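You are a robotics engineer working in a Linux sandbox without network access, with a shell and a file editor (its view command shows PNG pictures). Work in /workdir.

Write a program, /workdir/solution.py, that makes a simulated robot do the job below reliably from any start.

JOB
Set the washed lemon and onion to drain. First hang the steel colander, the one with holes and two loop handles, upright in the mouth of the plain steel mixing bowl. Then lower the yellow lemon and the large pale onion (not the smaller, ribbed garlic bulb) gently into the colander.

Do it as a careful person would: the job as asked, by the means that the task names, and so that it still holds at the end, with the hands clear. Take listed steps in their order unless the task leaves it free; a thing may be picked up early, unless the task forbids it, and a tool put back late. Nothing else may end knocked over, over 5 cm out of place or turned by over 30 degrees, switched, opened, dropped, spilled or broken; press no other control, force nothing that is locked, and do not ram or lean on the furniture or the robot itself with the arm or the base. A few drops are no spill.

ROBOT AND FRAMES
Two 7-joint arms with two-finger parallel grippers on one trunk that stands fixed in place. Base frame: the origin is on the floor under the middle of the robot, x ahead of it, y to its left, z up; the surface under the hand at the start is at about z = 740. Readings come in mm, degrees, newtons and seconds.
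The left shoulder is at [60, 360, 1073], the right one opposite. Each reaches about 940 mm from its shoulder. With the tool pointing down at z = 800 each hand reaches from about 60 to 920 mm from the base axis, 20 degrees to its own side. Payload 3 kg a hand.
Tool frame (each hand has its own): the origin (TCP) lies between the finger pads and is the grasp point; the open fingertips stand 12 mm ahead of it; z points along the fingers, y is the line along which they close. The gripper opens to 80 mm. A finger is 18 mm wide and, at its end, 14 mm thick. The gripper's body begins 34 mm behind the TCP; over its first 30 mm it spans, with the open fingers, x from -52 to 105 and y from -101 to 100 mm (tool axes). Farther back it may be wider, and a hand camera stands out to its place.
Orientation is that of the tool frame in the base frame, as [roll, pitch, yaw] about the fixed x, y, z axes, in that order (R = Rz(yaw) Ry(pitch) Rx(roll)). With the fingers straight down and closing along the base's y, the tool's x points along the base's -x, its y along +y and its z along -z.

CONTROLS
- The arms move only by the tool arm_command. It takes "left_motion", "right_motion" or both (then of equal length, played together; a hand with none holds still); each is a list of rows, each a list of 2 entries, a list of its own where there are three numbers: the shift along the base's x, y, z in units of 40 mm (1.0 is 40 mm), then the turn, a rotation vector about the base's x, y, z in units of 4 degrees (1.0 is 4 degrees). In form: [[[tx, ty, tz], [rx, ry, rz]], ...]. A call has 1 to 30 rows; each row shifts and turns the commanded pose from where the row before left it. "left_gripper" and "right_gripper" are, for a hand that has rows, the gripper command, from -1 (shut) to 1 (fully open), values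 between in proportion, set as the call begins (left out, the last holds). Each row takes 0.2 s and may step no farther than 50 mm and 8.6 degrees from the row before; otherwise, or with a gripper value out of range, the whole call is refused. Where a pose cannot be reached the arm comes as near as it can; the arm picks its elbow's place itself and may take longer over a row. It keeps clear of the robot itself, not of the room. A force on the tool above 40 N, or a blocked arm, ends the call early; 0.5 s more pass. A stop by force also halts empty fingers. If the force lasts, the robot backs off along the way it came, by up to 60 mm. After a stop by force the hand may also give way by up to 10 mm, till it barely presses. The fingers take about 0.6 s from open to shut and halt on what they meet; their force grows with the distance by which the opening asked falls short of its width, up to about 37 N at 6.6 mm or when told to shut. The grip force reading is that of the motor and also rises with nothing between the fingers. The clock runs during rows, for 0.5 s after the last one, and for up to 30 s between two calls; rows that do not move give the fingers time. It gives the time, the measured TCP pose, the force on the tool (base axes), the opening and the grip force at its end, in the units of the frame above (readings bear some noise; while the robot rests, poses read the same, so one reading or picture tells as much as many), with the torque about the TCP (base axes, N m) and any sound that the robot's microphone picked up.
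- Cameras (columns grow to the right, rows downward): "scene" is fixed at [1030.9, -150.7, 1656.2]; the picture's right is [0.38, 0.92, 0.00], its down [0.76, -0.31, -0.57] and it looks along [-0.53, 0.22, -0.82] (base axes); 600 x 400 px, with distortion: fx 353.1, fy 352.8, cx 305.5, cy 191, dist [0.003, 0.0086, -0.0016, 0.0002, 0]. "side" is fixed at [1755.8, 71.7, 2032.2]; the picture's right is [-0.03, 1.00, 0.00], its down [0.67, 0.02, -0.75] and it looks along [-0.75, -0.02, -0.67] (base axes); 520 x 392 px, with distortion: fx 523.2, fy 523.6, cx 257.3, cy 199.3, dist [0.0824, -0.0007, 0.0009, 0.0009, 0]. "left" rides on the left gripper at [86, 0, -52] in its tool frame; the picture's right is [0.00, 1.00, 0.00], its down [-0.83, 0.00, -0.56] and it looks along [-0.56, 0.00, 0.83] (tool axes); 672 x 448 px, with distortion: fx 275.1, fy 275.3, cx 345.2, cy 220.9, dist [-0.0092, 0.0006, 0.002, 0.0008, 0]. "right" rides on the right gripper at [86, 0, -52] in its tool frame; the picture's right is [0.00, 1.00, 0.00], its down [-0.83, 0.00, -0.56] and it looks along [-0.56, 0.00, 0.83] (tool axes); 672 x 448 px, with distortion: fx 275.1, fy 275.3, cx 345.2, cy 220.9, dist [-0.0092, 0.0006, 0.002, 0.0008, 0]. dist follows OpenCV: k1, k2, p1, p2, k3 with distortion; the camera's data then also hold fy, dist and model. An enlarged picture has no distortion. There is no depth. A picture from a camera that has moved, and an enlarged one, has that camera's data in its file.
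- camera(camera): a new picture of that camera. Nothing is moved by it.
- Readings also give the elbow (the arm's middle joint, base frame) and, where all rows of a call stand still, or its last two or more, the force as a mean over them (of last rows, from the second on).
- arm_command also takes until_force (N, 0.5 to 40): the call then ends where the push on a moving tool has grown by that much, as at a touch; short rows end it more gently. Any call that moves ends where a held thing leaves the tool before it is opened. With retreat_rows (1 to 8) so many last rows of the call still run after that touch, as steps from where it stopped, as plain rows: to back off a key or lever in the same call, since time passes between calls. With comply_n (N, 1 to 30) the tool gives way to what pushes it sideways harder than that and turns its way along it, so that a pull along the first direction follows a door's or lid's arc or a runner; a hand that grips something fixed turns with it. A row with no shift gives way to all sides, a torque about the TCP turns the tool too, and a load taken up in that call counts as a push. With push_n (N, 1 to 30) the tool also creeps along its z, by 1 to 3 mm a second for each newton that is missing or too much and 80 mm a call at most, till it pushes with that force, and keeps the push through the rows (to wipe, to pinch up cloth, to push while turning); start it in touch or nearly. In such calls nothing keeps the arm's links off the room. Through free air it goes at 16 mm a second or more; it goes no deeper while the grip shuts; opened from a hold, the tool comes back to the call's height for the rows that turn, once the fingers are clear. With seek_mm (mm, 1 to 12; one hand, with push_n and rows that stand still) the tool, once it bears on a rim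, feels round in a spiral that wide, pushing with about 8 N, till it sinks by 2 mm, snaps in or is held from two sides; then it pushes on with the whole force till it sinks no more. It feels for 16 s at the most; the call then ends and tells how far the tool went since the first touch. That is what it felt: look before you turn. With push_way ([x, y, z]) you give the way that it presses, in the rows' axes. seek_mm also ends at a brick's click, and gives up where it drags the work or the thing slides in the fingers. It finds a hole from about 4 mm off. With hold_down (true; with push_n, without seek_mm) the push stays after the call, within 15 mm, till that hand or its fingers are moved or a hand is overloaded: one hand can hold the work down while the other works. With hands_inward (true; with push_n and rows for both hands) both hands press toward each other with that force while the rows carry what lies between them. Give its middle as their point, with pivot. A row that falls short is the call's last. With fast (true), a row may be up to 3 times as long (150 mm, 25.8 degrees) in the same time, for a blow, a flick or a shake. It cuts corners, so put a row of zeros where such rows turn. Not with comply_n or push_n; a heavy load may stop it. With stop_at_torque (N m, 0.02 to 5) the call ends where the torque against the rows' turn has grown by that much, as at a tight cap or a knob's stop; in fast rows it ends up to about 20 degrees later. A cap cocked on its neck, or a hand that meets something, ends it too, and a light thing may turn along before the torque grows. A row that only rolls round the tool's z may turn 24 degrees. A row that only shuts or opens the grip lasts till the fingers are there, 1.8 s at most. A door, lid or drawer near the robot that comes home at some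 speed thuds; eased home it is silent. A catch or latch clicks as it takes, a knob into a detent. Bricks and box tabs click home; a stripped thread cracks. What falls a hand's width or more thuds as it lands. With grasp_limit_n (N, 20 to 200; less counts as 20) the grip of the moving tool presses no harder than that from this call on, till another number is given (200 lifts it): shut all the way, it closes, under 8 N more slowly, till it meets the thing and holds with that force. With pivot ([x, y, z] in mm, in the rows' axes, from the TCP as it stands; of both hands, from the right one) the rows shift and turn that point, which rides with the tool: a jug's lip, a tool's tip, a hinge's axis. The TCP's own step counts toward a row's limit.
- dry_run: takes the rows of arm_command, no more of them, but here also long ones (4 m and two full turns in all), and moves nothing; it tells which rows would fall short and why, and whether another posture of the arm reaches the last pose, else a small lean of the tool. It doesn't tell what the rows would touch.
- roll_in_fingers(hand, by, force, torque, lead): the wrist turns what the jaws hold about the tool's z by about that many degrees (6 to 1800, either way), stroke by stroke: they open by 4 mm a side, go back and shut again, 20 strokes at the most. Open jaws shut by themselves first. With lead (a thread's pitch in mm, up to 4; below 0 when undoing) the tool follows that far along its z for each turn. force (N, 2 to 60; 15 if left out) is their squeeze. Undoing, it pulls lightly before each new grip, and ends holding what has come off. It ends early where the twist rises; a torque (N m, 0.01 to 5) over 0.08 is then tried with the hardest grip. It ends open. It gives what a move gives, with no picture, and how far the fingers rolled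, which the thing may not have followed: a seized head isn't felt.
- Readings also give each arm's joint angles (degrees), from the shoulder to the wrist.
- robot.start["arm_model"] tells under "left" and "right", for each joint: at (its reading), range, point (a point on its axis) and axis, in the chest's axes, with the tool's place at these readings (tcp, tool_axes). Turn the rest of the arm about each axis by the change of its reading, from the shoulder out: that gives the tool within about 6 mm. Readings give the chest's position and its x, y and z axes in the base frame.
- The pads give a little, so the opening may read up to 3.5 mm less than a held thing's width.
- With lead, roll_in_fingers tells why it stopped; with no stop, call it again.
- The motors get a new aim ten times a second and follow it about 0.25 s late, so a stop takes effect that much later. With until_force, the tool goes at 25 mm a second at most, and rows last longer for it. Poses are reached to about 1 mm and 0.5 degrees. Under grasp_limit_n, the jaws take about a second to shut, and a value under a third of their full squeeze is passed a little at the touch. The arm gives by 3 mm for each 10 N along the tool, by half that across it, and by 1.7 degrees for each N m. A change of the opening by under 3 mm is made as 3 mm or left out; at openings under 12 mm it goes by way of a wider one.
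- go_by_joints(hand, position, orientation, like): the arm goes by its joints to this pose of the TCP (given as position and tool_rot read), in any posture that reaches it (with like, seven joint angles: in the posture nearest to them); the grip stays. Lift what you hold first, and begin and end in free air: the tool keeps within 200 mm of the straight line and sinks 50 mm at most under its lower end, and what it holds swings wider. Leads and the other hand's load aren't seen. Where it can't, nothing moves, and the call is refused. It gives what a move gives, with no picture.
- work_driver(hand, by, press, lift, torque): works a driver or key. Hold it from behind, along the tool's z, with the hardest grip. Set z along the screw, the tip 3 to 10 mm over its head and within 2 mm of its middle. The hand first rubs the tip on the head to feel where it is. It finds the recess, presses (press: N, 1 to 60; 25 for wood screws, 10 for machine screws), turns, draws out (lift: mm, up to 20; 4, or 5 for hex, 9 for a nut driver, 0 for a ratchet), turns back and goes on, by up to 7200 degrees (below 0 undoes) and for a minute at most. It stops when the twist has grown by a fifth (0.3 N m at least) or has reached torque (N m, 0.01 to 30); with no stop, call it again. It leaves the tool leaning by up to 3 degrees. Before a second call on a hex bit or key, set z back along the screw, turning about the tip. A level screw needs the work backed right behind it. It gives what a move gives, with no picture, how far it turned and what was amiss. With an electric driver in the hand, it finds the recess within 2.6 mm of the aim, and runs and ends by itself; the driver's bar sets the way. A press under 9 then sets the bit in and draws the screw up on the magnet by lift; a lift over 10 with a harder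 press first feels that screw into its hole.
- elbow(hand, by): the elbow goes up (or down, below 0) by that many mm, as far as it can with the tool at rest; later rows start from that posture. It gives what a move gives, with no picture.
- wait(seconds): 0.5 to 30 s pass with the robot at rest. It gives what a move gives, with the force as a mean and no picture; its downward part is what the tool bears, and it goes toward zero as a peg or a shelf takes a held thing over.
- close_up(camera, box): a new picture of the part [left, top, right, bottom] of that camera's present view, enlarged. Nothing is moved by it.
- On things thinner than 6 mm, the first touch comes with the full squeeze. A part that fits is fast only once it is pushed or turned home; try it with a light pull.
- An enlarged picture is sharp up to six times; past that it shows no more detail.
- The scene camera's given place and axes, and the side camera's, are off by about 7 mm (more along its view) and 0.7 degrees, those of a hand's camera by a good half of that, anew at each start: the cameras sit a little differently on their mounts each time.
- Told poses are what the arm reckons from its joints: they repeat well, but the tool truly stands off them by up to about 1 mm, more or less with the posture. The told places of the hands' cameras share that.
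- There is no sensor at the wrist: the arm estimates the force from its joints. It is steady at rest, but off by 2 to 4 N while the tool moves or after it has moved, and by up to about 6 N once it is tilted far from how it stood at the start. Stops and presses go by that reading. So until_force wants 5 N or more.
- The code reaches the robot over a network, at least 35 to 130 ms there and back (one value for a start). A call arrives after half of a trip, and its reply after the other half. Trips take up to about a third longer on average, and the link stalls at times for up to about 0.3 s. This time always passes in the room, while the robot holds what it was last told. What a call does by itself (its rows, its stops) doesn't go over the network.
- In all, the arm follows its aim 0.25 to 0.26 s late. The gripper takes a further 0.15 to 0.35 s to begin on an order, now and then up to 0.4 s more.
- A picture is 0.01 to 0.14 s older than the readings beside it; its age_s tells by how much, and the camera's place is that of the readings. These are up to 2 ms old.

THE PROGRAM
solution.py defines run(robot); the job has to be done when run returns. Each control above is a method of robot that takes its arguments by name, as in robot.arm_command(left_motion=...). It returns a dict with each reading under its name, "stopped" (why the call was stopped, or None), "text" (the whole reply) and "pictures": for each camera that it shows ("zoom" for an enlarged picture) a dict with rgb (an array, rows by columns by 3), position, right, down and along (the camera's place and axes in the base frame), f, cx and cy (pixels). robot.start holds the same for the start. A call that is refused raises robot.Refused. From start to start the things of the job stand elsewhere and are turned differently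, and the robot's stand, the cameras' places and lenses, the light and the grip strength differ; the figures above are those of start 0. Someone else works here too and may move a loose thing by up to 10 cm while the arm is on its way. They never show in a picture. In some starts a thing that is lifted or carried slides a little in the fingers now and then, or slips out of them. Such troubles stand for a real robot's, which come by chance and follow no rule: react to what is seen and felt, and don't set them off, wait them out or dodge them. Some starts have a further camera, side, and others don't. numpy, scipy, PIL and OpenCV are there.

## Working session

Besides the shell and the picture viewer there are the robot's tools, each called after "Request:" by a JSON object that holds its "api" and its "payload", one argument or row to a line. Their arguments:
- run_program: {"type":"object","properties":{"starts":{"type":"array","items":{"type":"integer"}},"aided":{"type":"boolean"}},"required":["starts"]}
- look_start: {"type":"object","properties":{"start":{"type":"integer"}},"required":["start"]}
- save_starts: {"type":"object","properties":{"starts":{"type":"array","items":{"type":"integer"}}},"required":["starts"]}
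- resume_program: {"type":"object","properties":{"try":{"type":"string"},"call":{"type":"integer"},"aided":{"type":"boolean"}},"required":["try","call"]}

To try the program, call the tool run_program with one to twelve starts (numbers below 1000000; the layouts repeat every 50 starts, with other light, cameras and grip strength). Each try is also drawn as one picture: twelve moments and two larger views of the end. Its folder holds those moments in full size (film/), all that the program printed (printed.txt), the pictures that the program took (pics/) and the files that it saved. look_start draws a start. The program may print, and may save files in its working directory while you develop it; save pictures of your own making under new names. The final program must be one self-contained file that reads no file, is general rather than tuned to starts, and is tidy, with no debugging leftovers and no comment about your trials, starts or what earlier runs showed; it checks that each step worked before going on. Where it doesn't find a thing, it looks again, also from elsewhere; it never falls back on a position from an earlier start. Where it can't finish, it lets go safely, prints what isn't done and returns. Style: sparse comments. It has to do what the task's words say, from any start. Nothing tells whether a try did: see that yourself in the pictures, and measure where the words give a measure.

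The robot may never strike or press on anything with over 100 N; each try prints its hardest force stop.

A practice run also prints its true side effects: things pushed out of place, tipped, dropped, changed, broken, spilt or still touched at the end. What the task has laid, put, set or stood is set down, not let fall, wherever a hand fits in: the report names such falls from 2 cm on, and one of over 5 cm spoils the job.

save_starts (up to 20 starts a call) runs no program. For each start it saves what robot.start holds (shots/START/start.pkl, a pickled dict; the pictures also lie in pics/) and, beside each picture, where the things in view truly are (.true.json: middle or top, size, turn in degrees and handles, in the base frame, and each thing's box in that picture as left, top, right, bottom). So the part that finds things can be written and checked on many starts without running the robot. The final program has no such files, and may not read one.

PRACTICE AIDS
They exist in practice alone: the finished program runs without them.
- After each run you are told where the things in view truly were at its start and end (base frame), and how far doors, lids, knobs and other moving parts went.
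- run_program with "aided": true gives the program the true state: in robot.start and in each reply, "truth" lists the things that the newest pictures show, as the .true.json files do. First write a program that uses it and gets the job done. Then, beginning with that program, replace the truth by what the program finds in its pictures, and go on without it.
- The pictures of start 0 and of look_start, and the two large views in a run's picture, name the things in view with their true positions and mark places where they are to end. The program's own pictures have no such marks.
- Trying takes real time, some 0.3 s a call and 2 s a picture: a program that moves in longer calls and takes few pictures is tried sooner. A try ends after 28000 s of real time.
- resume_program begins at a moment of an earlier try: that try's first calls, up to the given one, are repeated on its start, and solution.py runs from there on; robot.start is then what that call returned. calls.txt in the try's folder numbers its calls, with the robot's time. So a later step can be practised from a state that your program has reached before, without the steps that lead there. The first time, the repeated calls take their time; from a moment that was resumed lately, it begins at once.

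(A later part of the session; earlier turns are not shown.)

```bash
cd /workdir && cat src/5_job.py dev/spy.py dev/sub.py dev/data.py dev/t_own.py dev/t_gap.py dev/t_rev.py
```

```text
def reachable(hand, plans, way_in):
    """The first of the best few plans whose pose the hand can reach along way_in(pose), or None."""
    return next((plan for plan in plans[:25] if hand.reaches(*way_in(plan[0]))), None)


class Job:
    """seen holds each thing as it was last seen, inside the fruit in the colander, failed the grips not to try again."""

    def __init__(self, robot):
        self.hands = Hand(robot, "left"), Hand(robot, "right")
        self.seen, self.inside, self.failed = {}, [], []
        self.todo = ["colander", *FRUITS]

    def other(self, hand):
        return self.hands[hand is self.hands[0]]

    def look_from(self, hand, poses):
        self.other(hand).park()
        pose = next((pose for pose in poses if hand.reaches(pose)), None)
        return hand.look() if pose and hand.travel(pose, opening=80) else None

    def look_down(self, hand, centre, back, yaw):
        """A view from over centre and at least back nearer to the shoulder, with the wrist turned inward by yaw."""
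        outward = bearing(centre - hand.shoulder)
        eyes = [centre + 330 * UP - distance * heading(outward) for distance in range(back, back + 300, 50)]
        return self.look_from(hand, [camera_pose(eye, centre, outward - yaw * hand.side) for eye in eyes])

    def search(self):
        """Views of the table from one lookout after another, each with the place it looks at."""
        for (eye, target), hand in product(LOOKOUTS, self.hands):
            eye, target = np.array([eye, target]) * [1, hand.side, 1] + TABLE * UP
            view = self.look_from(hand, [camera_pose(eye, target, 0)])
            if view:
                yield view, target

    def survey(self):
        things = [thing for view, target in islice(self.search(), 2) for kind in HEIGHTS
                  for thing in sightings(view, standing(kind, target), 400)]
        self.seen = {thing.kind: thing for thing in sorted(things, key=lambda thing: thing.score)}

    def leads(self, kind):
        if kind in self.seen:
            yield from [self.seen[kind]] * 2
        for view, target in self.search():
            yield from sightings(view, standing(kind, target), 400)

    def examine(self, hand, lead):
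        """The thing near the lead as two views from above show it, and those views; or None."""
        above = self.look_down(hand, lead.centre, 0, 15)
        guess = above and likeliest(above, lead, 130)
        aslant = guess and self.look_down(hand, guess.centre, 130, -45)
        if not aslant:
            return None
        views = [above, aslant]
        if not hand.camera.calibrated and guess.kind in LIPS:
            views += filter(None, [self.look_down(hand, guess.centre, 0, 85)])
            calibrate(views, guess)
        thing = recognise(views, guess)
        return thing and (thing, views)

    def locate(self, kind):
        """Find a thing and look at it closely. Gives the hand that looked, and its views."""
        for lead in self.leads(kind):
            hand = min(self.hands, key=lambda hand: flat(hand.shoulder - lead.centre))
            found = self.examine(hand, lead)
            if found:
                self.seen[kind], views = found
                return hand, views
        raise Unfinished(f"the {kind} is nowhere to be seen")

    def check(self):
        """Look at the colander and note what is still to do."""
        hand, views = self.locate("colander")
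        colander, bowl = self.seen["colander"], self.seen["bowl"]
        in_bowl = flat(colander.centre - bowl.centre) < 130
        hangs = in_bowl and abs(colander.centre[2] - bowl.centre[2] - NESTED_RISE) < 6 and colander.tilt < MOST_TILT
        if hangs:
            self.seen["bowl"] = standing("bowl", colander.centre)
        self.inside = fruit_in(views, colander) if in_bowl else []
        self.todo = ["colander"] * (not hangs) + [kind for kind in FRUITS if kind not in {f.kind for f in self.inside}]
        return hand, views

    def plan_grips(self, hand, thing, views):
        solid = self.seen["bowl"].surface()
        if thing.kind == "colander":
            return plan_pinches(hand, thing, solid)
        neighbours = [fruit for kind in FRUITS if kind != thing.kind and kind in self.todo
                      for fruit in sightings(views[0], standing(kind, thing.centre), 220)]
        solid = np.vstack([solid] + [each.surface() for each in [self.seen["colander"], *neighbours]])
        return plan_grasps(hand, thing, solid, find_clutter(views, thing))

    def approach(self, hand, thing, pose, opening):
        """Close in on a grip, with another look at each stage. Gives the thing in the tool frame, or None if it's off."""
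        planned, stages = thing, STAGES[thing.kind]
        freedom = LYING if thing.kind in FRUITS else STANDING
        if not hand.travel(backed(pose, stages[0]), opening=opening):
            return None
        for distance, nearer in zip(stages, stages[1:]):
            found = fit([hand.look()], thing, freedom)
            if found.score < 0.5 or found.distance(planned) > 9:
                return None
            pose, thing = shifted(pose, found.centre - thing.centre), replace(thing, centre=found.centre)
            if not hand.move(backed(pose, distance), backed(pose, nearer), step=5, until_force=6):
                return None
        found = fit([hand.look()], thing, freedom)
        return thing.carried(pose, ORIGIN) if found.score > 0.25 and found.distance(thing) < 9 else None

    def pick_up(self, nearer, views, kind):
        """Take a thing that the views have just shown. Gives the hand that holds it, or None."""
        thing, distance = self.seen[kind], STAGES[kind][0]
        for hand in (nearer, self.other(nearer)):
            plans = [plan for plan in self.plan_grips(hand, thing, views)
                     if not any(alike(plan[0], pose, 25, 20) for pose in self.failed)]
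            plan = reachable(hand, plans, lambda pose: (hand.aloft(backed(pose, distance)), backed(pose, distance), pose))
            if plan:
                break
        else:
            raise Unfinished(f"there is no safe grip on the {kind}")
        self.other(hand).park()
        held = self.approach(hand, thing, *plan)
        if held and hand.take(held):
            away = (thing.centre - self.seen["bowl"].centre) * [1, 1, 0]
            away = unit(away) * max(0.0, 185 - flat(away)) if kind in FRUITS else 0
            hand.move(shifted(hand.aim, 12 * UP), shifted(hand.aim, 60 * UP + away), step=8)
            return hand
        self.failed.append(plan[0])
        hand.move(backed(plan[0], distance), step=15)
        return None

    def watch(self, hand, vessel):
        """A view of the vessel from the hand that doesn't carry, with the carrying one masked out."""
        watcher, target = self.other(hand), vessel.centre + 25 * UP
        poses = [camera_pose(target + 335 * UP - distance * heading(-yaw * watcher.side), target, -yaw * watcher.side)
                 for distance, yaw in product((420, 350), (100, 80, 60))]
        if not watcher.is_at(poses[0]):
            pose = next((pose for pose in poses if watcher.reaches(pose)), watcher.aim)
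            watcher.travel(pose)
        view = watcher.look()
        for box in np.vstack([hand_boxes(hand.opening), [WRIST_BOX]]):
            view.hide(corners(box, hand.pose))
        return view

    def unchanged(self, hand, kind):
        """Whether the load and the vessel of that kind are seen where they were taken to be. Notes any change."""
        load, vessel = hand.load(), self.seen[kind]
        views = [self.watch(hand, vessel), hand.look()]
        slid = refit_load(views, load, hand.pose)
        for view in views:
            view.hide((slid or load).surface())
        found = refit_vessel(views, vessel)
        if slid:
            hand.held = slid.carried(hand.pose, ORIGIN)
        if found and found.distance(vessel) > 4:
            self.seen[kind] = found
            self.inside = [fruit.nudged(np.r_[found.centre - vessel.centre, 0, 0, 0]) for fruit in self.inside]
            return False
        return bool(found) and not slid

    def deliver(self, hand):
        """Lower the load into its vessel and let go; if that fails, put it back."""
        kind = "bowl" if hand.held.kind == "colander" else "colander"
        for attempt in range(TRIES):
            if not hand.holds():
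                break
            vessel = self.seen[kind]
            plans = plan_hangs(hand, vessel) if kind == "bowl" else plan_releases(hand, vessel, self.inside)
            plan = reachable(hand, plans, lambda pose: (hand.aloft(pose), pose))
            if not plan:
                break
            pose, depth = plan
            if (hand.travel(hand.aloft(pose)) and self.unchanged(hand, kind)
                    and hand.move(shifted(pose, 45 * UP), step=5, until_force=6) and self.unchanged(hand, kind)):
                hand.move(shifted(pose, -depth * UP), step=2, until_force=5)
                if hand.pose[0][2] - pose[0][2] < 8 + 3 * attempt:
                    self.seen[hand.held.kind] = hand.load()
                    hand.release()
                    return
            hand.grip(0)
        load = hand.load() if not hand.holds() else hand.load(hand.taken_at)
        self.seen[load.kind] = standing(load.kind, load.centre)
        hand.put_back()

    def work(self):
        self.survey()
        self.locate("bowl")
        tries = dict.fromkeys(self.todo, 0)
        hand, views = self.check()
        while self.todo:
            kind = self.todo[0]
            tries[kind] += 1
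            if tries[kind] > TRIES:
                raise Unfinished(f"{TRIES} tries at the {kind} failed")
            if kind in FRUITS:
                hand, views = self.locate(kind)
            carrier = self.pick_up(hand, views, kind)
            if carrier:
                self.deliver(carrier)
            if carrier or kind == "colander":
                hand, views = self.check()

    def clear_hands(self):
        for hand in sorted(self.hands, key=lambda hand: hand.held is None):
            if hand.held:
                hand.put_back()
            hand.park()


def run(robot):
    job = Job(robot)
    try:
        job.work()
        print("The colander hangs in the bowl, with the lemon and the onion in it.")
    except (Unfinished, robot.Refused) as trouble:
        print(f"Not done: placing the {', the '.join(job.todo)}, because {trouble}.")
    finally:
        job.clear_hands()


# ---------------- development only ----------------
import pickle, time, traceback
np.set_printoptions(precision=1,suppress=True,linewidth=200)
_F=open('dev.txt','w'); _S=None
def log(*a): print(f"{_S.last.get('clock',0):6.1f}",*a,file=_F,flush=True)
NAMES=dict(colander='colander',bowl='steel mixing bowl',lemon='lemon',onion='onion')
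class Spy:
    def __init__(s,robot):
        s.r=robot; s.start=robot.start; s.Refused=robot.Refused; s.T={}; s.log=[]; s.tag='start'; s.last={}; s.take(robot.start); s.n=0
    def take(s,o):
        s.last.update({k:v for k,v in o.items() if k not in('pictures','truth','text')})
        for t in o.get('truth',[]): s.T[t['name']]=t
        for c,p in o.get('pictures',{}).items():
            if c in('left','right'): s.log.append(dict(tag=s.tag,cam=c,pic=p,read=dict(s.last),truth=o.get('truth')))
    def __getattr__(s,n):
        def f(**k):
            o=getattr(s.r,n)(**k); s.take(o); s.n+=1
            if n=='arm_command':
                h='left' if 'left_motion' in k else 'right'
                if o['stopped']: log('  STOP',s.n,h,o[h+'_position'],o[h+'_opening'],o['stopped'][:110])
                extra={a:b for a,b in o.items() if 'sound' in a or 'heard' in a or 'micro' in a}
                if extra: log('  SOUND',extra)
            if n=='dry_run' and 'fall short' in o['text']: log('  DRY',o['text'][:160].replace('\n',' '))
            return o
        return f
def show(t):
    if t is None: return 'None'
    s=f"{t.kind} {t.centre} s{t.score:.2f} tilt{t.tilt:.1f} yaw{bearing(t.frame[:,0]):.0f}"
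    T=_S.T.get(NAMES[t.kind])
    if T: s+=f" | err {t.centre-np.array(T['centre'])-[0,0,dict(colander=55.3,bowl=54.5,onion=-10,lemon=0)[t.kind]]} yaw{wrap(bearing(t.frame[:,0])-T['yaw'],180):.0f} T{T.get('tilt')}"
    return s
def hook(owner,name,before=None,after=None):
    g=globals(); f=g[name] if owner is None else getattr(owner,name)
    def w(*a,**k):
        if before: before(*a,**k)
        t=time.process_time(); r=f(*a,**k)
        if after: after(r,time.process_time()-t,*a,**k)
        return r
    if owner is None: g[name]=w
    else: setattr(owner,name,w)
def sp(h,p): y,l,o=h.split(p); return f'yaw{y:.0f} lean{l[:2]}'
def tag(t): _S.tag=t
def truth(): return ' '.join(f"{k[:3]}{_S.T[n]['centre']}t{_S.T[n].get('tilt')}" for k,n in NAMES.items() if n in _S.T)
hook(Job,'survey',lambda j:tag('survey'),lambda r,t,j:[log('survey',show(x)) for x in j.seen.values()])
hook(Job,'examine',lambda j,h,l:(tag('ex_'+l.kind),log('examine',h.name,l.kind,l.centre,'pic',len(_S.log))),lambda r,t,j,h,l:log('  ->',show(r and r[0]),f'{t:.1f}s'))
hook(None,'calibrate',None,lambda r,t,v,g:log('  calib',v[0].camera.calibrated,spin_of(v[0].camera.twist),v[0].camera.mount-CAMERA_MOUNT))
hook(None,'has_holes',None,lambda r,t,view,vessel:_S.tag.startswith('ex') and log('  holes',r,round(float((lambda s:np.std(s-blur(s,3)))(np.log(sample(view.grey,view.project(plane_grid(vessel.place(-92*UP),vessel.frame,20,1.0)))))),4)))
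hook(Job,'check',None,lambda r,t,j:(log('check',j.todo),[log('  inside',show(f)) for f in j.inside]))
def _ap(j,h,t,p,o):
    tag('app_'+t.kind); log('approach',h.name,t.kind,p[0],sp(h,p),'pic',len(_S.log)); _S.verbose=True
def _ap2(r,t,*a): _S.verbose=False; log('  ->',r and r.centre)
hook(Job,'approach',_ap,_ap2)
Spy.verbose=False
hook(None,'fit',None,lambda r,t,*a,**k:_S.verbose and log('    fit',show(r)))
hook(Hand,'take',None,lambda r,t,h,th:log('take',r,h.opening,'call',_S.n))
def _un(j,h,k): tag('rev_'+h.held.kind); log('review',h.name,h.pose[0],h.opening,'pic',len(_S.log),'load',show(h.load())); _S.verbose=True
def _un2(r,t,*a): _S.verbose=False; log('  ->',r)
hook(Job,'unchanged',_un,_un2)
def _pl(r,t,h,*a): log('plans',len(r),f'{t:.1f}s',r and f'{r[0][0][0]} {sp(h,r[0][0])} {r[0][1]:.0f}')
for n in('plan_pinches','plan_hangs','plan_grasps','plan_releases'): hook(None,n,None,_pl)
def _rel(h):
    log('release',h.name,h.pose[0],h.opening,h.held and h.load().centre,'call',_S.n)
    if _S.T: tag('release'); h.look(); log('  truth',truth())
hook(Hand,'release',_rel)
hook(Hand,'put_back',lambda h:log('PUT BACK',h.holds()))
hook(Hand,'move',None,lambda r,t,h,*p,**k:r or log('  move failed',h.name,h.pose[0],'goal',p[-1][0],np.linalg.norm(spin_of(h.pose[1]@p[-1][1].T)).round(1)))
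_run=run
def run(robot):
    global _S
    _S=Spy(robot)
    try: _run(_S)
    except BaseException: log(traceback.format_exc()); raise
    finally:
        log('END',_S.n,'calls',len(_S.log),'pics',truth()); pickle.dump(_S.log,open('log.pkl','wb'))
def sub(f,a,b):
    s=open(f).read(); assert s.count(a)==1,(f,a,s.count(a)); open(f,'w').write(s.replace(a,b))
H='src/1_head.py';V='src/2_vision.py';D='src/3_hand.py';P='src/4_plan.py';J='src/5_job.py'
import pickle,glob,json,numpy as np,cv2,types,sys,time
np.set_printoptions(precision=1,suppress=True,linewidth=220)
def logs(pattern='runs/0*/log.pkl'):
    for f in sorted(glob.glob(pattern)):
        yield f.split('/')[1],pickle.load(open(f,'rb'))
def save(name,ims,nc,labels=None):
    h=max(i.shape[0] for i in ims); w=max(i.shape[1] for i in ims); out=[]
    for k,i in enumerate(ims):
        if i.ndim==2: i=np.dstack([i]*3)
        c=np.zeros((h,w,3),np.uint8); c[:i.shape[0],:i.shape[1]]=np.clip(i,0,255)
        if labels: cv2.putText(c,str(labels[k]),(4,14),0,0.45,(255,0,255),1)
        out.append(c)
    while len(out)%nc: out.append(np.zeros_like(out[0]))
    cv2.imwrite('view/'+name+'.png',np.vstack([np.hstack(out[i:i+nc]) for i in range(0,len(out),nc)])[...,::-1])
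def lib():
    m=types.ModuleType('lib'); sys.modules['lib']=m
    for f in sorted(glob.glob('src/*.py')):
        exec(compile(open(f).read(),f,'exec'),m.__dict__)
    return m
def mkview(m,e,cam):
    n=e['cam']; pose=(np.array(e['read'][n+'_position'],float),m.turn('xyz',e['read'][n+'_tool_rot']))
    v=m.View(e['pic'],cam,pose,e['read'][n+'_opening']); v.tag=e['tag']; v.cam=n; v.T={t['name']:t for t in (e['truth'] or [])}; v.read=e['read']; v.seen=e.get('seen'); return v
CAL=pickle.load(open('dev/calib.pkl','rb'))
def views(m,L,tags=None,name=None):
    T={}
    for e in L:
        e['seen']={t['name'] for t in e['truth'] or []}; T.update({t['name']:t for t in e['truth'] or []}); e['truth']=list(T.values())
    H={n:m.Camera() for n in('left','right')}
    for n,h in H.items():
        if (name,n) in CAL: h.twist=m.spin(CAL[name,n][0]); h.mount=CAL[name,n][1]
        for e in [e for e in L if e['cam']==n and e['tag']!='start'][:1]: mkview(m,e,h).hues
    return H,[mkview(m,e,H[e['cam']]) for e in L if e['cam'] in H and (tags is None or tags(e['tag']))]
def true(m,v,kind):
    t=v.T['steel mixing bowl' if kind=='bowl' else kind]
    return m.Thing(kind,np.array(t['centre'])+[0,0,dict(colander=55.3,bowl=54.5,onion=-10,lemon=0)[kind]],m.turn('z',t['yaw']),1)
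def draw(v,P,im=None,c=(255,0,0)):
    im=v.rgb.copy() if im is None else im
    for p in v.project(P):
        if abs(p).max()<2000: cv2.circle(im,(int(p[0]+.5),int(p[1]+.5)),0,c,-1)
    return im
def horizon(m,v,f): return f.outline(v.position,np.arange(0,360,3.0))
import sys; sys.path.insert(0,'dev')
from data import *
m=lib()
def prep(L):
    T={}
    for e in L:
        T.update({t['name']:t for t in e['truth'] or []}); e['truth']=list(T.values())
def setup(L):
    prep(L); C={}; A=[None]*len(L)
    for cam,kind in(('right','bowl'),('left','colander')):
        c=C[cam]=m.Camera(); V=[]
        for i,e in enumerate(L):
            if e['cam']!=cam or e['tag']=='start': continue
            v=A[i]=mkview(m,e,c)
            if e['tag']=='survey': v.hues
            if e['tag']=='ex_'+kind and len(V)<3:
                V.append(v)
                if len(V)==3:
                    m.calibrate(V,m.likeliest(V[0],true(m,V[0],kind),130)); c.info=f"{c.calibrated} pads {m.find_pads(v) is not None} {m.spin_of(c.twist)} {c.mount-m.CAMERA_MOUNT}"
    return C,A
if __name__=='__main__':
  rng=np.random.default_rng(0)
  for name,L in logs(sys.argv[1]):
    C,A=setup(L); print(name,[c.info for c in C.values()])
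    nest=None; last=None
    for i,v in enumerate(A):
        if v is None: continue
        if v.tag=='ex_colander' and A[i-1].tag=='ex_colander' and true(m,v,'colander').rise>5: nest=m.recognise([A[i-1],v],m.replace(true(m,v,'colander'),frame=np.eye(3)),True)
        if not v.tag.startswith('rev') or v.read[v.cam+'_opening']>79 or v.pose[0][2]>1050: continue
        k=v.tag[4:]; key=(k,v.pose[0][2]>930+30*(k=='colander'))
        if key==last: continue
        last=key
        load=true(m,v,k); ves=true(m,v,'bowl') if k=='colander' else nest
        v.hide(load.surface())
        f=m.fit([v],ves,m.STANDING); sh=m.find_edges(v,f,5)[3]
        bad=[]
        for d in(5,8,12,20,30,50,80):
            for a in range(0,360,45):
                g=m.fit([v],m.replace(ves,centre=ves.centre+d*m.heading(a)),m.STANDING)
                if g.score>0.7 and g.distance(f)>3: bad.append(f"{d}:{g.distance(f):.0f}/{g.score:.2f}")
        print('   ',k,v.pose[0][2],f"share{sh:.2f} s{f.score:.2f}",(f.centre-ves.centre)[:2],bad)
import sys; sys.path.insert(0,'dev')
from t_own import *
for name,L in logs(sys.argv[1]):
    C,A=setup(L); nest=None
    for i,v in enumerate(A):
        if v is None: continue
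        if v.tag=='ex_colander' and A[i-1].tag=='ex_colander' and true(m,v,'colander').rise>5: nest=m.recognise([A[i-1],v],m.replace(true(m,v,'colander'),frame=np.eye(3)),True)
        if v.tag=='release' and v.read[v.cam+'_opening']>40:
            w=v.read[v.cam+'_opening']; k='lemon' if w<62 else 'onion'
            wall=np.vstack([nest.ring(r,h,np.arange(0,360,1.0)) for r,h in np.stack([np.interp(np.arange(0,10.01,.1),range(11),c) for c in m.WALLS['colander'].T],1)])
            def gap(boxes,P):
                loc=((P-v.pose[0])@v.pose[1])[:,None]; b=np.maximum(boxes[...,0]-loc,loc-boxes[...,1])
                return (np.linalg.norm(np.maximum(b,0),axis=2)+np.minimum(b.max(2),0)).min(0)
            F=m.finger_boxes(min(80,w+10)); lem=true(m,v,'lemon').surface()
            nxt=[u for u in A[i+1:] if u.tag=='ex_colander'][0]
            print(name,k,'fingers-wall',gap(F,wall),'body',gap(np.array(m.HAND_BOXES,float),wall),'lemon',gap(F,lem).min().round(1) if k=='onion' else '','fall',v.T[k]['centre'][2]-nxt.T[k]['centre'][2])
import sys; sys.path.insert(0,'dev')
from data import *
m=lib()
name,L=next(logs(sys.argv[1]))
idx=[int(a) for a in sys.argv[2:]]
save('a',[L[i]['pic']['rgb'] for i in idx],3,[f"{i} {L[i]['tag']} {L[i]['cam']}" for i in idx])
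```

```bash
cd /workdir && ls runs | tail -14; cat runs/012*_3/dev.txt 2>/dev/null | cut -c1-200 | head -60; ls runs/012* | head -30
```

```text
010_start4
010_start6
010_start8
011_start2
012_start0
012_start1
012_start10
012_start3
012_start4
012_start5
012_start6
012_start7
012_start8
012_start9
runs/012_start0:
calls.txt
dev.txt
film
film.png
log.pkl
pics
printed.txt
solution.py

runs/012_start1:
calls.txt
dev.txt
film
film.png
log.pkl
pics
printed.txt
solution.py

runs/012_start10:
calls.txt
dev.txt
film
film.png
log.pkl
pics
printed.txt
solution.py
```

```bash
cd /workdir && cat runs/012_start9/dev.txt | cut -c1-170; cat runs/012_start3/dev.txt | cut -c1-170 | head -40
```

```text
  10.9 survey colander [515.8 250.5 850.9] s0.99 tilt0.0 yaw-0 | err [-4.2  0.5 -0.4] yaw90 T0
  10.9 survey lemon [871.5 -86.3 768.2] s0.95 tilt0.0 yaw-26 | err [-1.5 -2.3  0.2] yaw4 T0
  10.9 survey bowl [491.7 -87.7 849.9] s1.00 tilt0.0 yaw0 | err [-1.3  0.3  0.4] yaw16 T0
  10.9 survey onion [ 719.4 -152.4  769. ] s1.00 tilt0.0 yaw-0 | err [-3.6 -0.4 -0. ] yaw82 T0
  10.9 examine right bowl [491.7 -87.7 849.9] pic 4
  24.8   calib True [ 0.4 -0.4  0.1] [ 1.7 -3.2  0.3]
  24.8   holes False 0.0048
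  24.8   -> bowl [493.  -87.8 850.1] s1.00 tilt0.0 yaw-0 | err [0.  0.2 0.6] yaw16 T0 0.5s
  24.8 examine left colander [515.8 250.5 850.9] pic 7
  42.9   calib True [ 0.6 -0.3 -0.1] [-0.5 -2.1  0.8]
  42.9   holes True 0.0319
  42.9   -> colander [520.  250.5 851.3] s1.00 tilt0.0 yaw90 | err [-0.   0.5  0. ] yaw-0 T0 0.5s
  42.9 check ['colander', 'lemon', 'onion']
  42.9 plans 32 0.0s [422.  250.5 839.8] yaw-90 lean[  0. -12.] 36
  42.9 approach left colander [422.  250.5 839.8] yaw-90 lean[  0. -12.] pic 10
  45.5     fit colander [518.4 250.5 851. ] s0.98 tilt0.0 yaw90 | err [-1.6  0.5 -0.3] yaw-0 T0
  50.3     fit colander [518.7 250.9 850.9] s0.83 tilt0.0 yaw90 | err [-1.3  0.9 -0.4] yaw-0 T0
  52.9     fit colander [518.4 252.4 851. ] s0.65 tilt0.0 yaw90 | err [-1.6  2.4 -0.3] yaw-0 T0
  52.9   -> [ 0.  98.2  9.1]
  55.1 take True 2.8 call 35
  58.1 plans 27 0.0s [394.6 -87.8 866.5] yaw-90 lean[-0.  -9.5] 0
  64.0 review left [395.5 -87.5 995.6] 2.8 pic 13 load colander [ 493.9  -87.3 1003.2] s1.00 tilt2.3 yaw90 | err [ 1.9 -0.3  1.9] yaw0 T2
  68.5     fit colander [ 493.8  -88.6 1001.9] s0.82 tilt2.6 yaw90 | err [ 2.8 -0.6  0.6] yaw-0 T2
  68.5     fit colander [ 493.9  -88.5 1001.9] s0.82 tilt2.7 yaw90 | err [ 2.9 -0.5  0.6] yaw-0 T2
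  68.5     fit colander [ 493.9  -88.5 1001.8] s0.82 tilt2.7 yaw90 | err [ 2.9 -0.5  0.5] yaw-0 T2
  68.5     fit bowl [492.6 -87.6 850. ] s0.89 tilt0.0 yaw-0 | err [-0.4  0.4  0.5] yaw16 T0
  68.5   -> True
  72.9 review left [395.  -88.5 911.7] 2.8 pic 15 load colander [493.4 -88.3 919.3] s1.00 tilt2.3 yaw90 | err [ 2.4 -0.3  2. ] yaw0 T2
  72.9     fit colander [493.7 -87.4 917.6] s0.92 tilt2.8 yaw91 | err [2.7 0.6 0.3] yaw1 T2
  72.9     fit colander [493.7 -87.4 917.5] s0.91 tilt2.9 yaw91 | err [2.7 0.6 0.2] yaw1 T2
  72.9     fit colander [493.7 -87.6 917.7] s0.92 tilt2.8 yaw90 | err [2.7 0.4 0.4] yaw0 T2
  72.9     fit bowl [486.4 -88.3 850. ] s0.45 tilt0.0 yaw-0 | err [-6.6 -0.3  0.5] yaw16 T0
  72.9     fit bowl [492.4 -90.1 849.9] s0.81 tilt0.0 yaw0 | err [-0.6 -2.1  0.4] yaw16 T0
  72.9     fit bowl [486.4 -88.4 850. ] s0.44 tilt0.0 yaw-0 | err [-6.6 -0.4  0.5] yaw16 T0
  72.9     fit bowl [492.6 -90.2 849.9] s0.81 tilt0.0 yaw0 | err [-0.4 -2.2  0.4] yaw16 T0
  72.9     fit bowl [466.9 -78.6 850.1] s0.15 tilt0.0 yaw-0 | err [-26.1   9.4   0.6] yaw16 T0
  72.9   -> True
  78.6 release left [394.5 -88.  865.8] 2.8 [492.9 -87.8 873.4] call 47
  78.6   truth col[491.0, -88.0, 816.0]t2 bow[493.0, -88.0, 795.0]t0 lem[873.0, -84.0, 768.0]t0 oni[723.0, -152.0, 779.0]t0
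  82.5 examine right colander [492.9 -87.8 873.4] pic 18
  95.2   -> colander [497.7 -88.2 863.7] s1.00 tilt4.5 yaw90 | err [ 3.7 -0.2  0.4] yaw-0 T5 0.8s
  95.2 check ['lemon', 'onion']
  95.2 examine right lemon [871.5 -86.3 768.2] pic 20
 102.6   -> lemon [876.1 -84.8 768.4] s0.93 tilt0.1 yaw-28 | err [ 3.1 -0.8  0.4] yaw2 T0 0.3s
 102.6 plans 73 0.2s [874.  -84.1 771.2] yaw153 lean[-11.4 -37. ] 74
 102.6 approach right lemon [874.  -84.1 771.2] yaw153 lean[-11.4 -37. ] pic 22
 111.7     fit lemon [876.  -85.3 768.4] s0.95 tilt0.1 yaw-30 | err [ 3.  -1.3  0.4] yaw-0 T0
 115.2     fit lemon [876.7 -85.5 768.3] s1.00 tilt0.1 yaw-31 | err [ 3.7 -1.5  0.3] yaw-1 T0
 118.6     fit lemon [876.7 -83.8 768.2] s0.88 tilt0.1 yaw-38 | err [3.7 0.2 0.2] yaw-8 T0
 118.6   -> [0.  0.  3.6]
 121.4 take True 53.1 call 72
 124.4 plans 10 0.2s [518.  -62.6 808.9] yaw154 lean[ 13.4 -12.9] 3
 130.9 review right [518.2 -62.2 940.6] 53.1 pic 25 load lemon [519.  -61.4 937.2] s0.93 tilt33.6 yaw-18 | err [ 2.  -1.4  0.2] yaw2 T34
 135.4     fit lemon [517.2 -58.6 932.8] s1.00 tilt29.5 yaw-22 | err [ 0.2  1.4 -4.2] yaw-1 T34
 135.4     fit colander [489.4 -97.8 863.7] s0.36 tilt4.5 yaw90 | err [10.4 -5.8  0.4] yaw3 T5
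 135.4     fit colander [483.4 -90.6 864.6] s0.83 tilt4.5 yaw90 | err [4.4 1.4 1.3] yaw3 T5
 135.4     fit colander [480.3 -71.  865. ] s0.30 tilt4.5 yaw90 | err [ 1.3 21.   1.7] yaw3 T5
 135.4     fit colander [494.9 -30.9 864.5] s0.09 tilt4.5 yaw90 | err [15.9 61.1  1.2] yaw3 T5
 135.4     fit colander [ 376.2 -190.3  872.6] s0.31 tilt4.5 yaw90 | err [-102.8  -98.3    9.3] yaw3 T5
 135.4   -> False
 137.6 plans 10 0.2s [511.1 -74.  810.8] yaw144 lean[  8.8 -13.9] 3
 139.3 review right [511.8 -73.4 940.4] 53.1 pic 27 load lemon [512.7 -72.9 937. ] s0.93 tilt32.4 yaw-29 | err [ 1.7 -1.9 -0. ] yaw3 T33
 140.2     fit lemon [511.3 -69.9 932.3] s1.00 tilt29.2 yaw-32 | err [ 0.3  1.1 -4.7] yaw-0 T33
 140.2     fit colander [483.2 -90.9 864.3] s0.80 tilt4.5 yaw90 | err [4.2 1.1 1. ] yaw3 T5
 140.2   -> True
 144.5 review right [511.2 -72.9 854.7] 53.1 pic 29 load lemon [512.1 -72.4 851.3] s0.93 tilt32.4 yaw-29 | err [ 2.1 -1.4 -0.7] yaw3 T33
 144.5     fit lemon [510.3 -68.6 846.2] s1.00 tilt27.6 yaw-33 | err [ 0.3  2.4 -5.8] yaw-1 T33
 144.5     fit colander [484.9 -86.  864.7] s0.68 tilt4.5 yaw90 | err [5.9 6.  1.4] yaw3 T5
 144.5     fit colander [484.9 -86.  864.8] s0.68 tilt4.5 yaw90 | err [5.9 6.  1.5] yaw3 T5
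 144.5     fit colander [480.2 -69.5 865. ] s0.50 tilt4.5 yaw90 | err [ 1.2 22.5  1.7] yaw3 T5
 144.5     fit colander [485.3 -57.8 864.7] s0.27 tilt4.5 yaw90 | err [ 6.3 34.2  1.4] yaw3 T5
 144.5     fit colander [ 337.7 -126.6  874.6] s0.20 tilt4.5 yaw90 | err [-141.3  -34.6   11.3] yaw3 T5
 144.5   -> False
 146.6 plans 10 0.2s [515.2 -92.7 808.9] yaw92 lean[ -8.6 -15.5] 3
 151.2 review right [516.4 -92.2 938.8] 53.1 pic 31 load lemon [517.3 -92.7 935.4] s0.93 tilt29.3 yaw-81 | err [-0.7 -2.7 -0.6] yaw3 T30
 152.1     fit lemon [518.6 -89.9 930.3] s1.00 tilt26.3 yaw-85 | err [ 0.6  0.1 -5.7] yaw-1 T30
 152.1     fit colander [483.1 -91.2 864.3] s0.71 tilt4.5 yaw90 | err [4.1 0.8 1. ] yaw3 T5
 152.1   -> False
 154.0 plans 10 0.2s [513.9 -93.9 808.6] yaw103 lean[ -5.2 -16.6] 3
 155.7 review right [514.8 -92.9 939.4] 53.1 pic 33 load lemon [515.8 -93.2 936. ] s0.93 tilt30.1 yaw-71 | err [-0.2 -2.2 -0. ] yaw3 T30
 156.6     fit lemon [516.8 -90.2 931. ] s1.00 tilt26.0 yaw-75 | err [ 0.8 -0.2 -5. ] yaw-1 T30
 156.6     fit colander [483.4 -91.3 864. ] s0.79 tilt4.5 yaw90 | err [4.4 0.7 0.7] yaw3 T5
 156.6   -> True
 161.2 review right [514.6 -93.3 852.4] 53.1 pic 35 load lemon [515.6 -93.6 849. ] s0.93 tilt30.0 yaw-71 | err [ 0.6 -2.6 -0. ] yaw3 T30
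 161.2     fit lemon [516.4 -89.5 843.7] s1.00 tilt24.7 yaw-74 | err [ 0.4  1.5 -5.3] yaw-0 T30
 161.2     fit colander [482.7 -88.9 864.1] s0.80 tilt4.5 yaw90 | err [3.7 3.1 0.8] yaw3 T5
 161.2   -> True
 167.2   STOP 108 right [514.4, -92.8, 805.9] 53.1 stopped in row 24 (right hand): the force on the tool changed by as much as was asked; the commanded pose now 
 167.2   move failed right [514.4 -92.8 805.9] goal [513.9 -93.9 805.6] 0.1
 167.2 release right [514.4 -92.8 805.9] 53.1 [515.4 -93.1 802.5] call 108
 167.2   truth col[479.0, -92.0, 808.0]t5 bow[478.0, -92.0, 795.0]t0 lem[515.0, -90.0, 803.0]t30 oni[723.0, -152.0, 779.0]t0
 171.1 examine right colander [483.1 -91.2 864.3] pic 38
 184.3   -> colander [482.7 -90.6 863.7] s1.00 tilt4.5 yaw86 | err [3.7 1.4 0.4] yaw-1 T5 0.9s
 184.3 check ['onion']
 184.3   inside lemon [513.3 -80.1 801.7] s1.00 tilt0.0 yaw-66 | err [ 1.3 -2.1  4.7] yaw1 T3
 184.3 examine right onion [ 719.4 -152.4  769. ] pic 40
 193.0   -> onion [ 722.3 -151.8  769. ] s1.00 tilt0.0 yaw0 | err [-0.7  0.2  0. ] yaw82 T0 0.2s
 193.0 plans 412 0.8s [ 722.8 -149.1  772.6] yaw80 lean[-37.4   6.6] 80
 193.0 approach right onion [ 722.3 -149.1  772.6] yaw90 lean[-38.   0.] pic 42
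 200.6     fit onion [ 723.3 -151.2  769. ] s1.00 tilt0.0 yaw0 | err [ 0.3  0.8 -0. ] yaw82 T0
 204.2     fit onion [ 723.1 -151.4  768.9] s1.00 tilt0.0 yaw0 | err [ 0.1  0.6 -0.1] yaw82 T0
 207.5     fit onion [ 723.4 -151.9  768.8] s1.00 tilt0.0 yaw-0 | err [ 0.4  0.1 -0.2] yaw82 T0
 207.5   -> [ 0.  -0.   4.5]
 210.1 take True 72.2 call 132
 213.1 plans 10 0.4s [449.3 -77.7 820. ] yaw32 lean[ 5.  26.4] 3
 219.0 review right [449.  -76.3 940.5] 72.2 pic 45 load onion [447.  -76.  936.5] s1.00 tilt24.4 yaw-61 | err [2.  4.  2.5] yaw87 T25
 223.5     fit onion [445.9 -76.5 935.2] s0.98 tilt26.1 yaw-61 | err [0.9 4.5 1.2] yaw87 T25
 223.5     fit colander [482.7 -90.1 863.5] s0.95 tilt4.5 yaw86 | err [3.7 1.9 0.2] yaw-1 T5
 223.5   -> True
 227.4 review right [448.6 -76.2 865.7] 72.2 pic 47 load onion [446.6 -75.8 861.7] s1.00 tilt24.9 yaw-61 | err [2.6 4.2 2.7] yaw87 T25
 227.4     fit onion [445.7 -76.3 860.7] s0.95 tilt26.5 yaw-60 | err [1.7 3.7 1.7] yaw88 T25
 227.4     fit colander [482.9 -90.3 863.5] s0.94 tilt4.5 yaw86 | err [3.9 1.7 0.2] yaw-1 T5
 227.4   -> True
 233.4 release right [448.6 -76.2 818.2] 72.2 [446.6 -75.8 814.2] call 143
 233.4   truth col[479.0, -92.0, 808.0]t5 bow[478.0, -92.0, 795.0]t0 lem[512.0, -78.0, 797.0]t3 oni[444.0, -80.0, 821.0]t25
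 237.3 examine right colander [482.7 -90.6 863.7] pic 50
 249.2   -> colander [482.8 -90.6 863. ] s1.00 tilt4.1 yaw88 | err [ 3.8  1.4 -0.3] yaw1 T5 0.9s
 249.2 check []
 249.2   inside lemon [514.4 -79.5 801.5] s1.00 tilt0.0 yaw-69 | err [ 1.4 -1.5  4.5] yaw1 T4
 249.2   inside onion [449.8 -75.6 805.6] s1.00 tilt0.0 yaw0 | err [-0.2  5.4 -0.4] yaw-32 T23
 253.5 END 154 calls 52 pics col[479.0, -92.0, 808.0]t5 bow[478.0, -92.0, 795.0]t0 lem[513.0, -78.0, 797.0]t4 oni[450.0, -81.0, 816.0]t23
  11.0 survey colander [419.2 231.3 846.8] s0.95 tilt0.0 yaw0 | err [ 0.2 -2.7 -4.5] yaw-85 T0
  11.0 survey lemon [ 655.7 -109.5  768.2] s1.00 tilt0.0 yaw91 | err [-2.3 -1.5  0.2] yaw3 T0
  11.0 survey bowl [ 451.6 -104.8  851.9] s0.98 tilt0.0 yaw0 | err [-3.4  1.2  2.4] yaw84 T0
  11.0 survey onion [ 759.1 -210.6  769. ] s1.00 tilt0.0 yaw0 | err [-1.9  1.4 -0. ] yaw82 T0
  11.0 examine right bowl [ 451.6 -104.8  851.9] pic 4
  24.7   calib True [ 0.  0. -0.] [-4.1 -0.9  2.1]
  24.7   holes False 0.0023
  24.7   -> bowl [ 455.4 -105.8  849.5] s1.00 tilt0.0 yaw-0 | err [0.4 0.2 0. ] yaw84 T0 0.5s
  24.7 examine left colander [419.2 231.3 846.8] pic 7
  43.0   calib False [0. 0. 0.] [0. 0. 0.]
  43.0   -> None 1.5s
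  43.0 examine left colander [419.2 231.3 846.8] pic 10
  58.2   calib False [0. 0. 0.] [0. 0. 0.]
  58.2   -> None 1.4s
  65.3   holes True 0.0274
  65.3   holes False 0.0031
  65.3   holes False 0.0097
  65.3   holes True 0.0563
  65.3 examine left colander [419.3 231.4 847.2] pic 14
  77.9   calib False [0. 0. 0.] [0. 0. 0.]
  77.9   -> None 1.4s
  77.9 examine right colander [456.1 -91.7 865.7] pic 17
  91.1   -> None 0.9s
  94.1   holes False 0.0018
  94.1   holes True 0.0276
  94.1   holes True 0.0314
  94.1   holes False 0.0048
  94.1 examine right colander [ 457.7 -111.7  868.5] pic 20
 101.3   -> None 0.9s
 101.3 examine right colander [ 256.2 -185.1  851.6] pic 22
 109.0   -> None 0.8s
 116.3   holes False 0.0031
 116.3   holes True 0.0841
 116.3   holes True 0.0668
 116.3   holes True 0.06
 123.1   holes False 0.0062
 123.1   holes True 0.0543
 123.1   holes True 0.0323
 123.1   holes True 0.0476
 128.8   holes True 0.0609
```

```bash
cd /workdir && python3 dev/t_own.py 'runs/01[12]*/log.pkl' 2>&1 | cut -c1-220
```

```text
011_start2 ['True pads True [ 0.2 -0.2  0.2] [-1.   2.7 -4.5]', 'True pads True [ 0.1 -0.1 -0. ] [0.4 2.7 6.4]']
    colander 994.8 share0.33 s1.00 [-1.3  0.1] []
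    colander 911.5 share0.22 s0.65 [-2.3  5.6] ['8:5/0.79', '12:6/0.96', '12:6/0.89', '12:7/0.86', '12:6/0.96', '20:6/0.96', '20:7/0.86', '20:7/0.93', '20:6/0.96', '30:8/0.93']
    lemon 940.1 share0.62 s1.00 [-0.1 -0.9] []
    lemon 852.0 share0.26 s1.00 [-0.4 -0.6] []
    onion 939.5 share0.56 s1.00 [-0.5 -0.2] []
    onion 862.7 share0.30 s1.00 [-0.1 -0.1] ['8:9/0.73', '8:9/0.73', '12:9/0.73', '20:9/0.73', '30:9/0.73']
012_start0 ['True pads True [-0.  -0.2  0.1] [ 1.6  0.8 -1.3]', 'True pads True [ 0.1 -0.6  0.1] [ 3.6 -4.9  0.5]']
    colander 996.1 share0.36 s1.00 [-1.5  0.6] []
    colander 912.4 share0.23 s0.68 [-1.9  5.4] ['20:6/0.82', '30:8/0.75']
    lemon 941.4 share0.53 s1.00 [-0.8 -0.6] []
    lemon 855.0 share0.23 s0.93 [-0.4 -1. ] []
    onion 940.5 share0.38 s1.00 [0.3 0.4] []
    onion 867.5 share0.21 s0.36 [ 2.1 20.8] ['5:12/0.71', '5:12/0.71', '5:12/0.71', '5:21/0.96', '5:21/0.96', '5:20/0.96', '5:20/0.96', '8:12/0.71', '8:12/0.71', '8:20/0.96', '8:21/0.96', '8:21/0.96', '8:20/0.96', '8:12/
    onion 941.3 share0.35 s1.00 [ 0.1 -0.5] []
    onion 868.6 share0.21 s1.00 [0.2 0.5] ['5:15/0.75', '8:15/0.75', '8:16/0.75', '8:15/0.75', '12:16/0.75', '12:16/0.75', '12:16/0.75', '20:15/0.75', '20:16/0.75', '30:15/0.75', '30:15/0.75', '30:16/0.75', '50:15/0.75']
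012_start1 ['True pads True [ 0.  -0.4 -0.3] [-0.5  1.2 -0.3]', 'True pads True [ 0.3 -0.3 -0.5] [-6.9 -2.7  5.6]']
    colander 997.1 share0.28 s0.74 [-4.2  5.2] ['8:6/0.94', '8:6/0.94', '12:6/0.94', '12:6/0.94', '12:6/0.94', '20:6/0.94', '20:6/0.94', '20:6/0.94', '30:6/0.94', '30:6/0.94', '30:6/0.94', '50:6/0.94']
    colander 913.7 share0.19 s0.62 [-2.6  6.8] ['8:7/0.96', '8:8/0.92', '8:8/0.96', '8:7/0.96', '12:7/0.96', '12:8/0.96', '12:8/0.92', '12:7/0.96', '12:7/0.96', '20:7/0.96', '20:8/0.96', '20:7/0.96', '30:7/0.96', '30:7/0
    lemon 940.1 share0.65 s1.00 [ 0.5 -0.2] []
    lemon 853.9 share0.26 s1.00 [ 0.4 -0.1] ['5:10/0.83', '8:10/0.80', '8:10/0.86', '12:10/0.86', '12:10/0.86', '20:10/0.86']
    lemon 940.0 share0.57 s1.00 [ 0.2 -0.3] []
    lemon 853.2 share0.20 s1.00 [ 0.1 -0.1] ['5:10/0.92', '5:10/0.92', '8:10/0.92', '8:10/0.92', '12:10/0.92', '12:10/0.92', '12:10/0.92', '20:10/0.92', '20:10/0.92']
    onion 939.8 share0.57 s1.00 [-0.4  0.1] []
    onion 867.8 share0.34 s0.88 [-0.4  0.1] []
012_start10 ['True pads True [-0.3  0.1  0.1] [ 2.3  1.4 -1.3]', 'True pads True [ 0.2 -0.5  0. ] [ 6.1  3.6 -3.5]']
    colander 995.6 share0.38 s1.00 [-1.5  0.6] []
    colander 912.0 share0.23 s0.61 [-1.5  5.9] ['12:6/0.90', '12:4/0.79', '12:5/0.86', '12:5/0.86', '20:5/0.83', '20:5/0.79', '20:5/0.79', '20:6/0.90', '30:5/0.83']
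    lemon 940.7 share0.57 s1.00 [1.8 0.2] []
    lemon 855.3 share0.24 s1.00 [ 1.4 -0.3] ['8:10/0.82', '8:11/0.79', '12:10/0.86', '12:10/0.82', '20:10/0.75']
    onion 941.8 share0.52 s1.00 [ 0.5 -0.2] []
    onion 873.0 share0.33 s1.00 [ 0.7 -0.4] []
012_start3 ['True pads True [ 0.   0.  -0.1] [-4.2 -0.7  2.1]', 'True pads True [ 0.1 -0.3  0.1] [ 1.5  0.8 -4.4]']
012_start4 ['True pads True [-0.1 -0.4  0.1] [1.1 2.5 1.5]', 'True pads True [-0.1  0.3  0.4] [-2.5 -3.3  9.7]']
    colander 995.1 share0.32 s1.00 [-1.   0.1] ['20:8/0.70', '30:5/0.70']
    colander 911.3 share0.23 s0.67 [-2.1  5.4] ['5:7/0.96', '5:7/0.93', '5:7/0.96', '8:7/0.96', '8:7/0.93', '12:7/0.93', '12:7/0.93', '12:7/0.93', '20:5/0.86', '20:7/0.93', '20:7/0.93', '20:7/0.93', '30:7/0.93']
    colander 994.8 share0.30 s1.00 [-1.1  0.1] ['20:8/0.73']
    colander 911.3 share0.22 s0.69 [-2.1  5.6] ['5:7/0.92', '5:7/0.92', '5:7/0.92', '5:7/0.92', '8:7/0.92', '8:7/0.96', '8:7/0.92', '12:7/0.92', '12:7/0.92', '12:7/0.92', '12:6/0.92', '20:7/0.96', '20:7/0.92', '20:7/0.92
    lemon 940.1 share0.60 s1.00 [ 0.7 -0.3] []
    lemon 853.2 share0.28 s1.00 [-0.4 -1.3] []
    onion 940.1 share0.53 s1.00 [-0.4  0.2] []
    onion 866.5 share0.27 s1.00 [-0.2 -0. ] []
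012_start5 ['True pads True [-0.1 -0.2  0.1] [-6.9  4.   5.1]', 'True pads True [ 0.2 -0.2 -0. ] [-5.  -0.6  2.7]']
    colander 995.3 share0.29 s1.00 [-0.3  0.7] []
    colander 911.4 share0.20 s0.67 [-0.7  7.2] ['12:6/0.79', '12:6/0.96', '12:7/0.96', '20:7/0.96', '20:8/0.92', '20:8/0.96', '20:7/0.96', '30:7/0.96']
    lemon 940.3 share0.50 s1.00 [-1.2 -0.2] []
    lemon 853.6 share0.19 s0.96 [-1.7 -1.1] ['5:11/0.79', '8:11/0.79', '8:11/0.79', '12:11/0.75', '12:11/0.83', '20:11/0.79', '20:11/0.83', '30:11/0.79']
    onion 939.1 share0.59 s0.96 [-0.2  1. ] []
    onion 865.6 share0.24 s1.00 [-0.3  0. ] ['8:11/0.77', '8:10/0.79', '12:10/0.77', '12:10/0.77', '20:10/0.77', '20:10/0.76']
012_start6 ['True pads True [ 0.4 -0.  -0.1] [-1.2 -0.1  4.4]', 'True pads True [ 0.4 -0.2  0.3] [-1.9  0.7  3.9]']
    colander 995.0 share0.30 s1.00 [-0.7  0.3] ['5:6/0.71', '8:6/0.71', '12:6/0.71', '12:7/0.71', '20:6/0.71', '30:6/0.71']
    colander 911.5 share0.22 s0.92 [-6.9  1.1] ['12:6/0.85', '20:6/0.88', '20:6/0.85']
    lemon 940.3 share0.55 s1.00 [-0.  -0.4] []
    lemon 852.3 share0.23 s1.00 [ 0.3 -0.3] ['8:10/0.78', '8:10/0.78', '12:10/0.81', '12:10/0.78', '20:10/0.81']
    onion 941.4 share0.38 s1.00 [-0.2  0.1] []
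    onion 865.6 share0.30 s0.22 [-36.4  -6.7] ['20:26/0.71']
012_start7 ['True pads True [ 0.  -1.1 -0. ] [ 2.9 -0.3 -9.7]', 'True pads True [ 0.2 -0.1 -0. ] [-2.4 -2.5  3.6]']
    colander 995.2 share0.29 s1.00 [-0.2  0.8] ['5:6/0.71', '12:6/0.77', '20:6/0.77', '30:6/0.77']
    colander 911.7 share0.23 s0.89 [-5.5  1.6] []
    colander 995.8 share0.33 s1.00 [0.2 0.8] ['20:6/0.70']
    colander 912.4 share0.23 s0.86 [-5.9  1.3] ['30:7/0.70', '50:7/0.73']
    colander 996.5 share0.32 s1.00 [-0.4  0.5] ['8:6/0.72', '12:5/0.72', '12:6/0.72', '20:6/0.72', '20:5/0.72', '20:6/0.72', '30:6/0.75']
    colander 913.2 share0.23 s0.89 [-6.1  1.3] ['50:8/0.70']
    colander 995.9 share0.29 s0.71 [-6.9 -2.9] ['5:7/1.00', '5:7/1.00', '5:6/0.77', '5:5/0.77', '5:5/0.77', '5:7/1.00', '5:7/1.00', '8:7/1.00', '8:7/1.00', '8:6/0.74', '8:5/0.77', '8:5/0.77', '8:7/1.00', '8:7/1.00', '12:
    colander 909.9 share0.22 s0.92 [-5.8  1.4] ['8:6/0.73', '12:6/0.70', '20:6/0.70', '30:6/0.70']
    colander 994.3 share0.33 s1.00 [-0.1  0.8] ['5:5/0.74', '8:5/0.74', '8:5/0.74', '8:6/0.74', '12:6/0.74', '12:5/0.71', '12:6/0.71', '20:5/0.74', '20:6/0.74', '30:6/0.74']
    colander 909.1 share0.22 s0.92 [-5.8  1.6] []
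    lemon 938.6 share0.61 s1.00 [-1.6  0.4] []
    lemon 852.7 share0.30 s0.86 [-1.8  0.9] []
    onion 939.7 share0.57 s1.00 [-1.   1.3] []
    onion 865.8 share0.38 s0.89 [-0.9  1.7] []
012_start8 ['True pads True [ 0.1  0.2 -0.4] [-7.2 -0.7  3.8]', 'True pads True [ 0.3  0.2 -0.1] [ 5.4 -0.2 -6.2]']
    colander 997.7 share0.33 s0.79 [-1.4  5.5] ['5:5/0.95', '8:5/0.93', '8:5/0.93', '8:5/0.95', '12:5/0.95', '12:5/0.95', '12:5/0.93', '20:5/0.95', '20:5/0.95']
    colander 911.1 share0.23 s0.63 [0.9 5.8] ['20:5/0.75']
    lemon 940.4 share0.52 s1.00 [0.2 0.1] []
    lemon 852.3 share0.19 s0.96 [-1.1 -0.5] []
    onion 940.3 share0.51 s1.00 [-0.  -0.1] []
    onion 860.3 share0.20 s1.00 [ 0.2 -0.3] ['5:10/0.88', '5:10/0.88', '8:10/0.92', '8:10/0.88', '8:10/0.88', '12:10/0.88', '12:10/0.88', '12:10/0.88', '20:10/0.88', '20:10/0.88', '20:10/0.88']
012_start9 ['True pads True [ 0.3 -0.3 -0. ] [ 1.5 -3.   0.3]', 'True pads True [ 0.5 -0.2 -0.1] [-0.6 -2.   0.7]']
    colander 995.4 share0.31 s0.97 [-1.   0.7] ['5:6/0.72']
    colander 911.7 share0.22 s1.00 [-7.   0.4] ['12:6/0.96', '30:4/0.77', '50:6/0.96']
    lemon 940.2 share0.43 s0.58 [-7.4 -8.9] ['12:9/1.00', '20:9/1.00', '20:9/1.00']
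    lemon 854.7 share0.23 s1.00 [-7.2 -0.5] ['20:9/1.00', '20:9/1.00', '30:9/1.00']
    lemon 938.7 share0.51 s1.00 [-14.3  -3.4] []
    lemon 852.4 share0.22 s0.88 [-6.  -5.1] ['12:10/1.00', '20:10/1.00', '50:10/1.00']
    onion 940.7 share0.53 s1.00 [0.1 0.2] []
    onion 865.7 share0.28 s1.00 [ 0.8 -0.3] []
```

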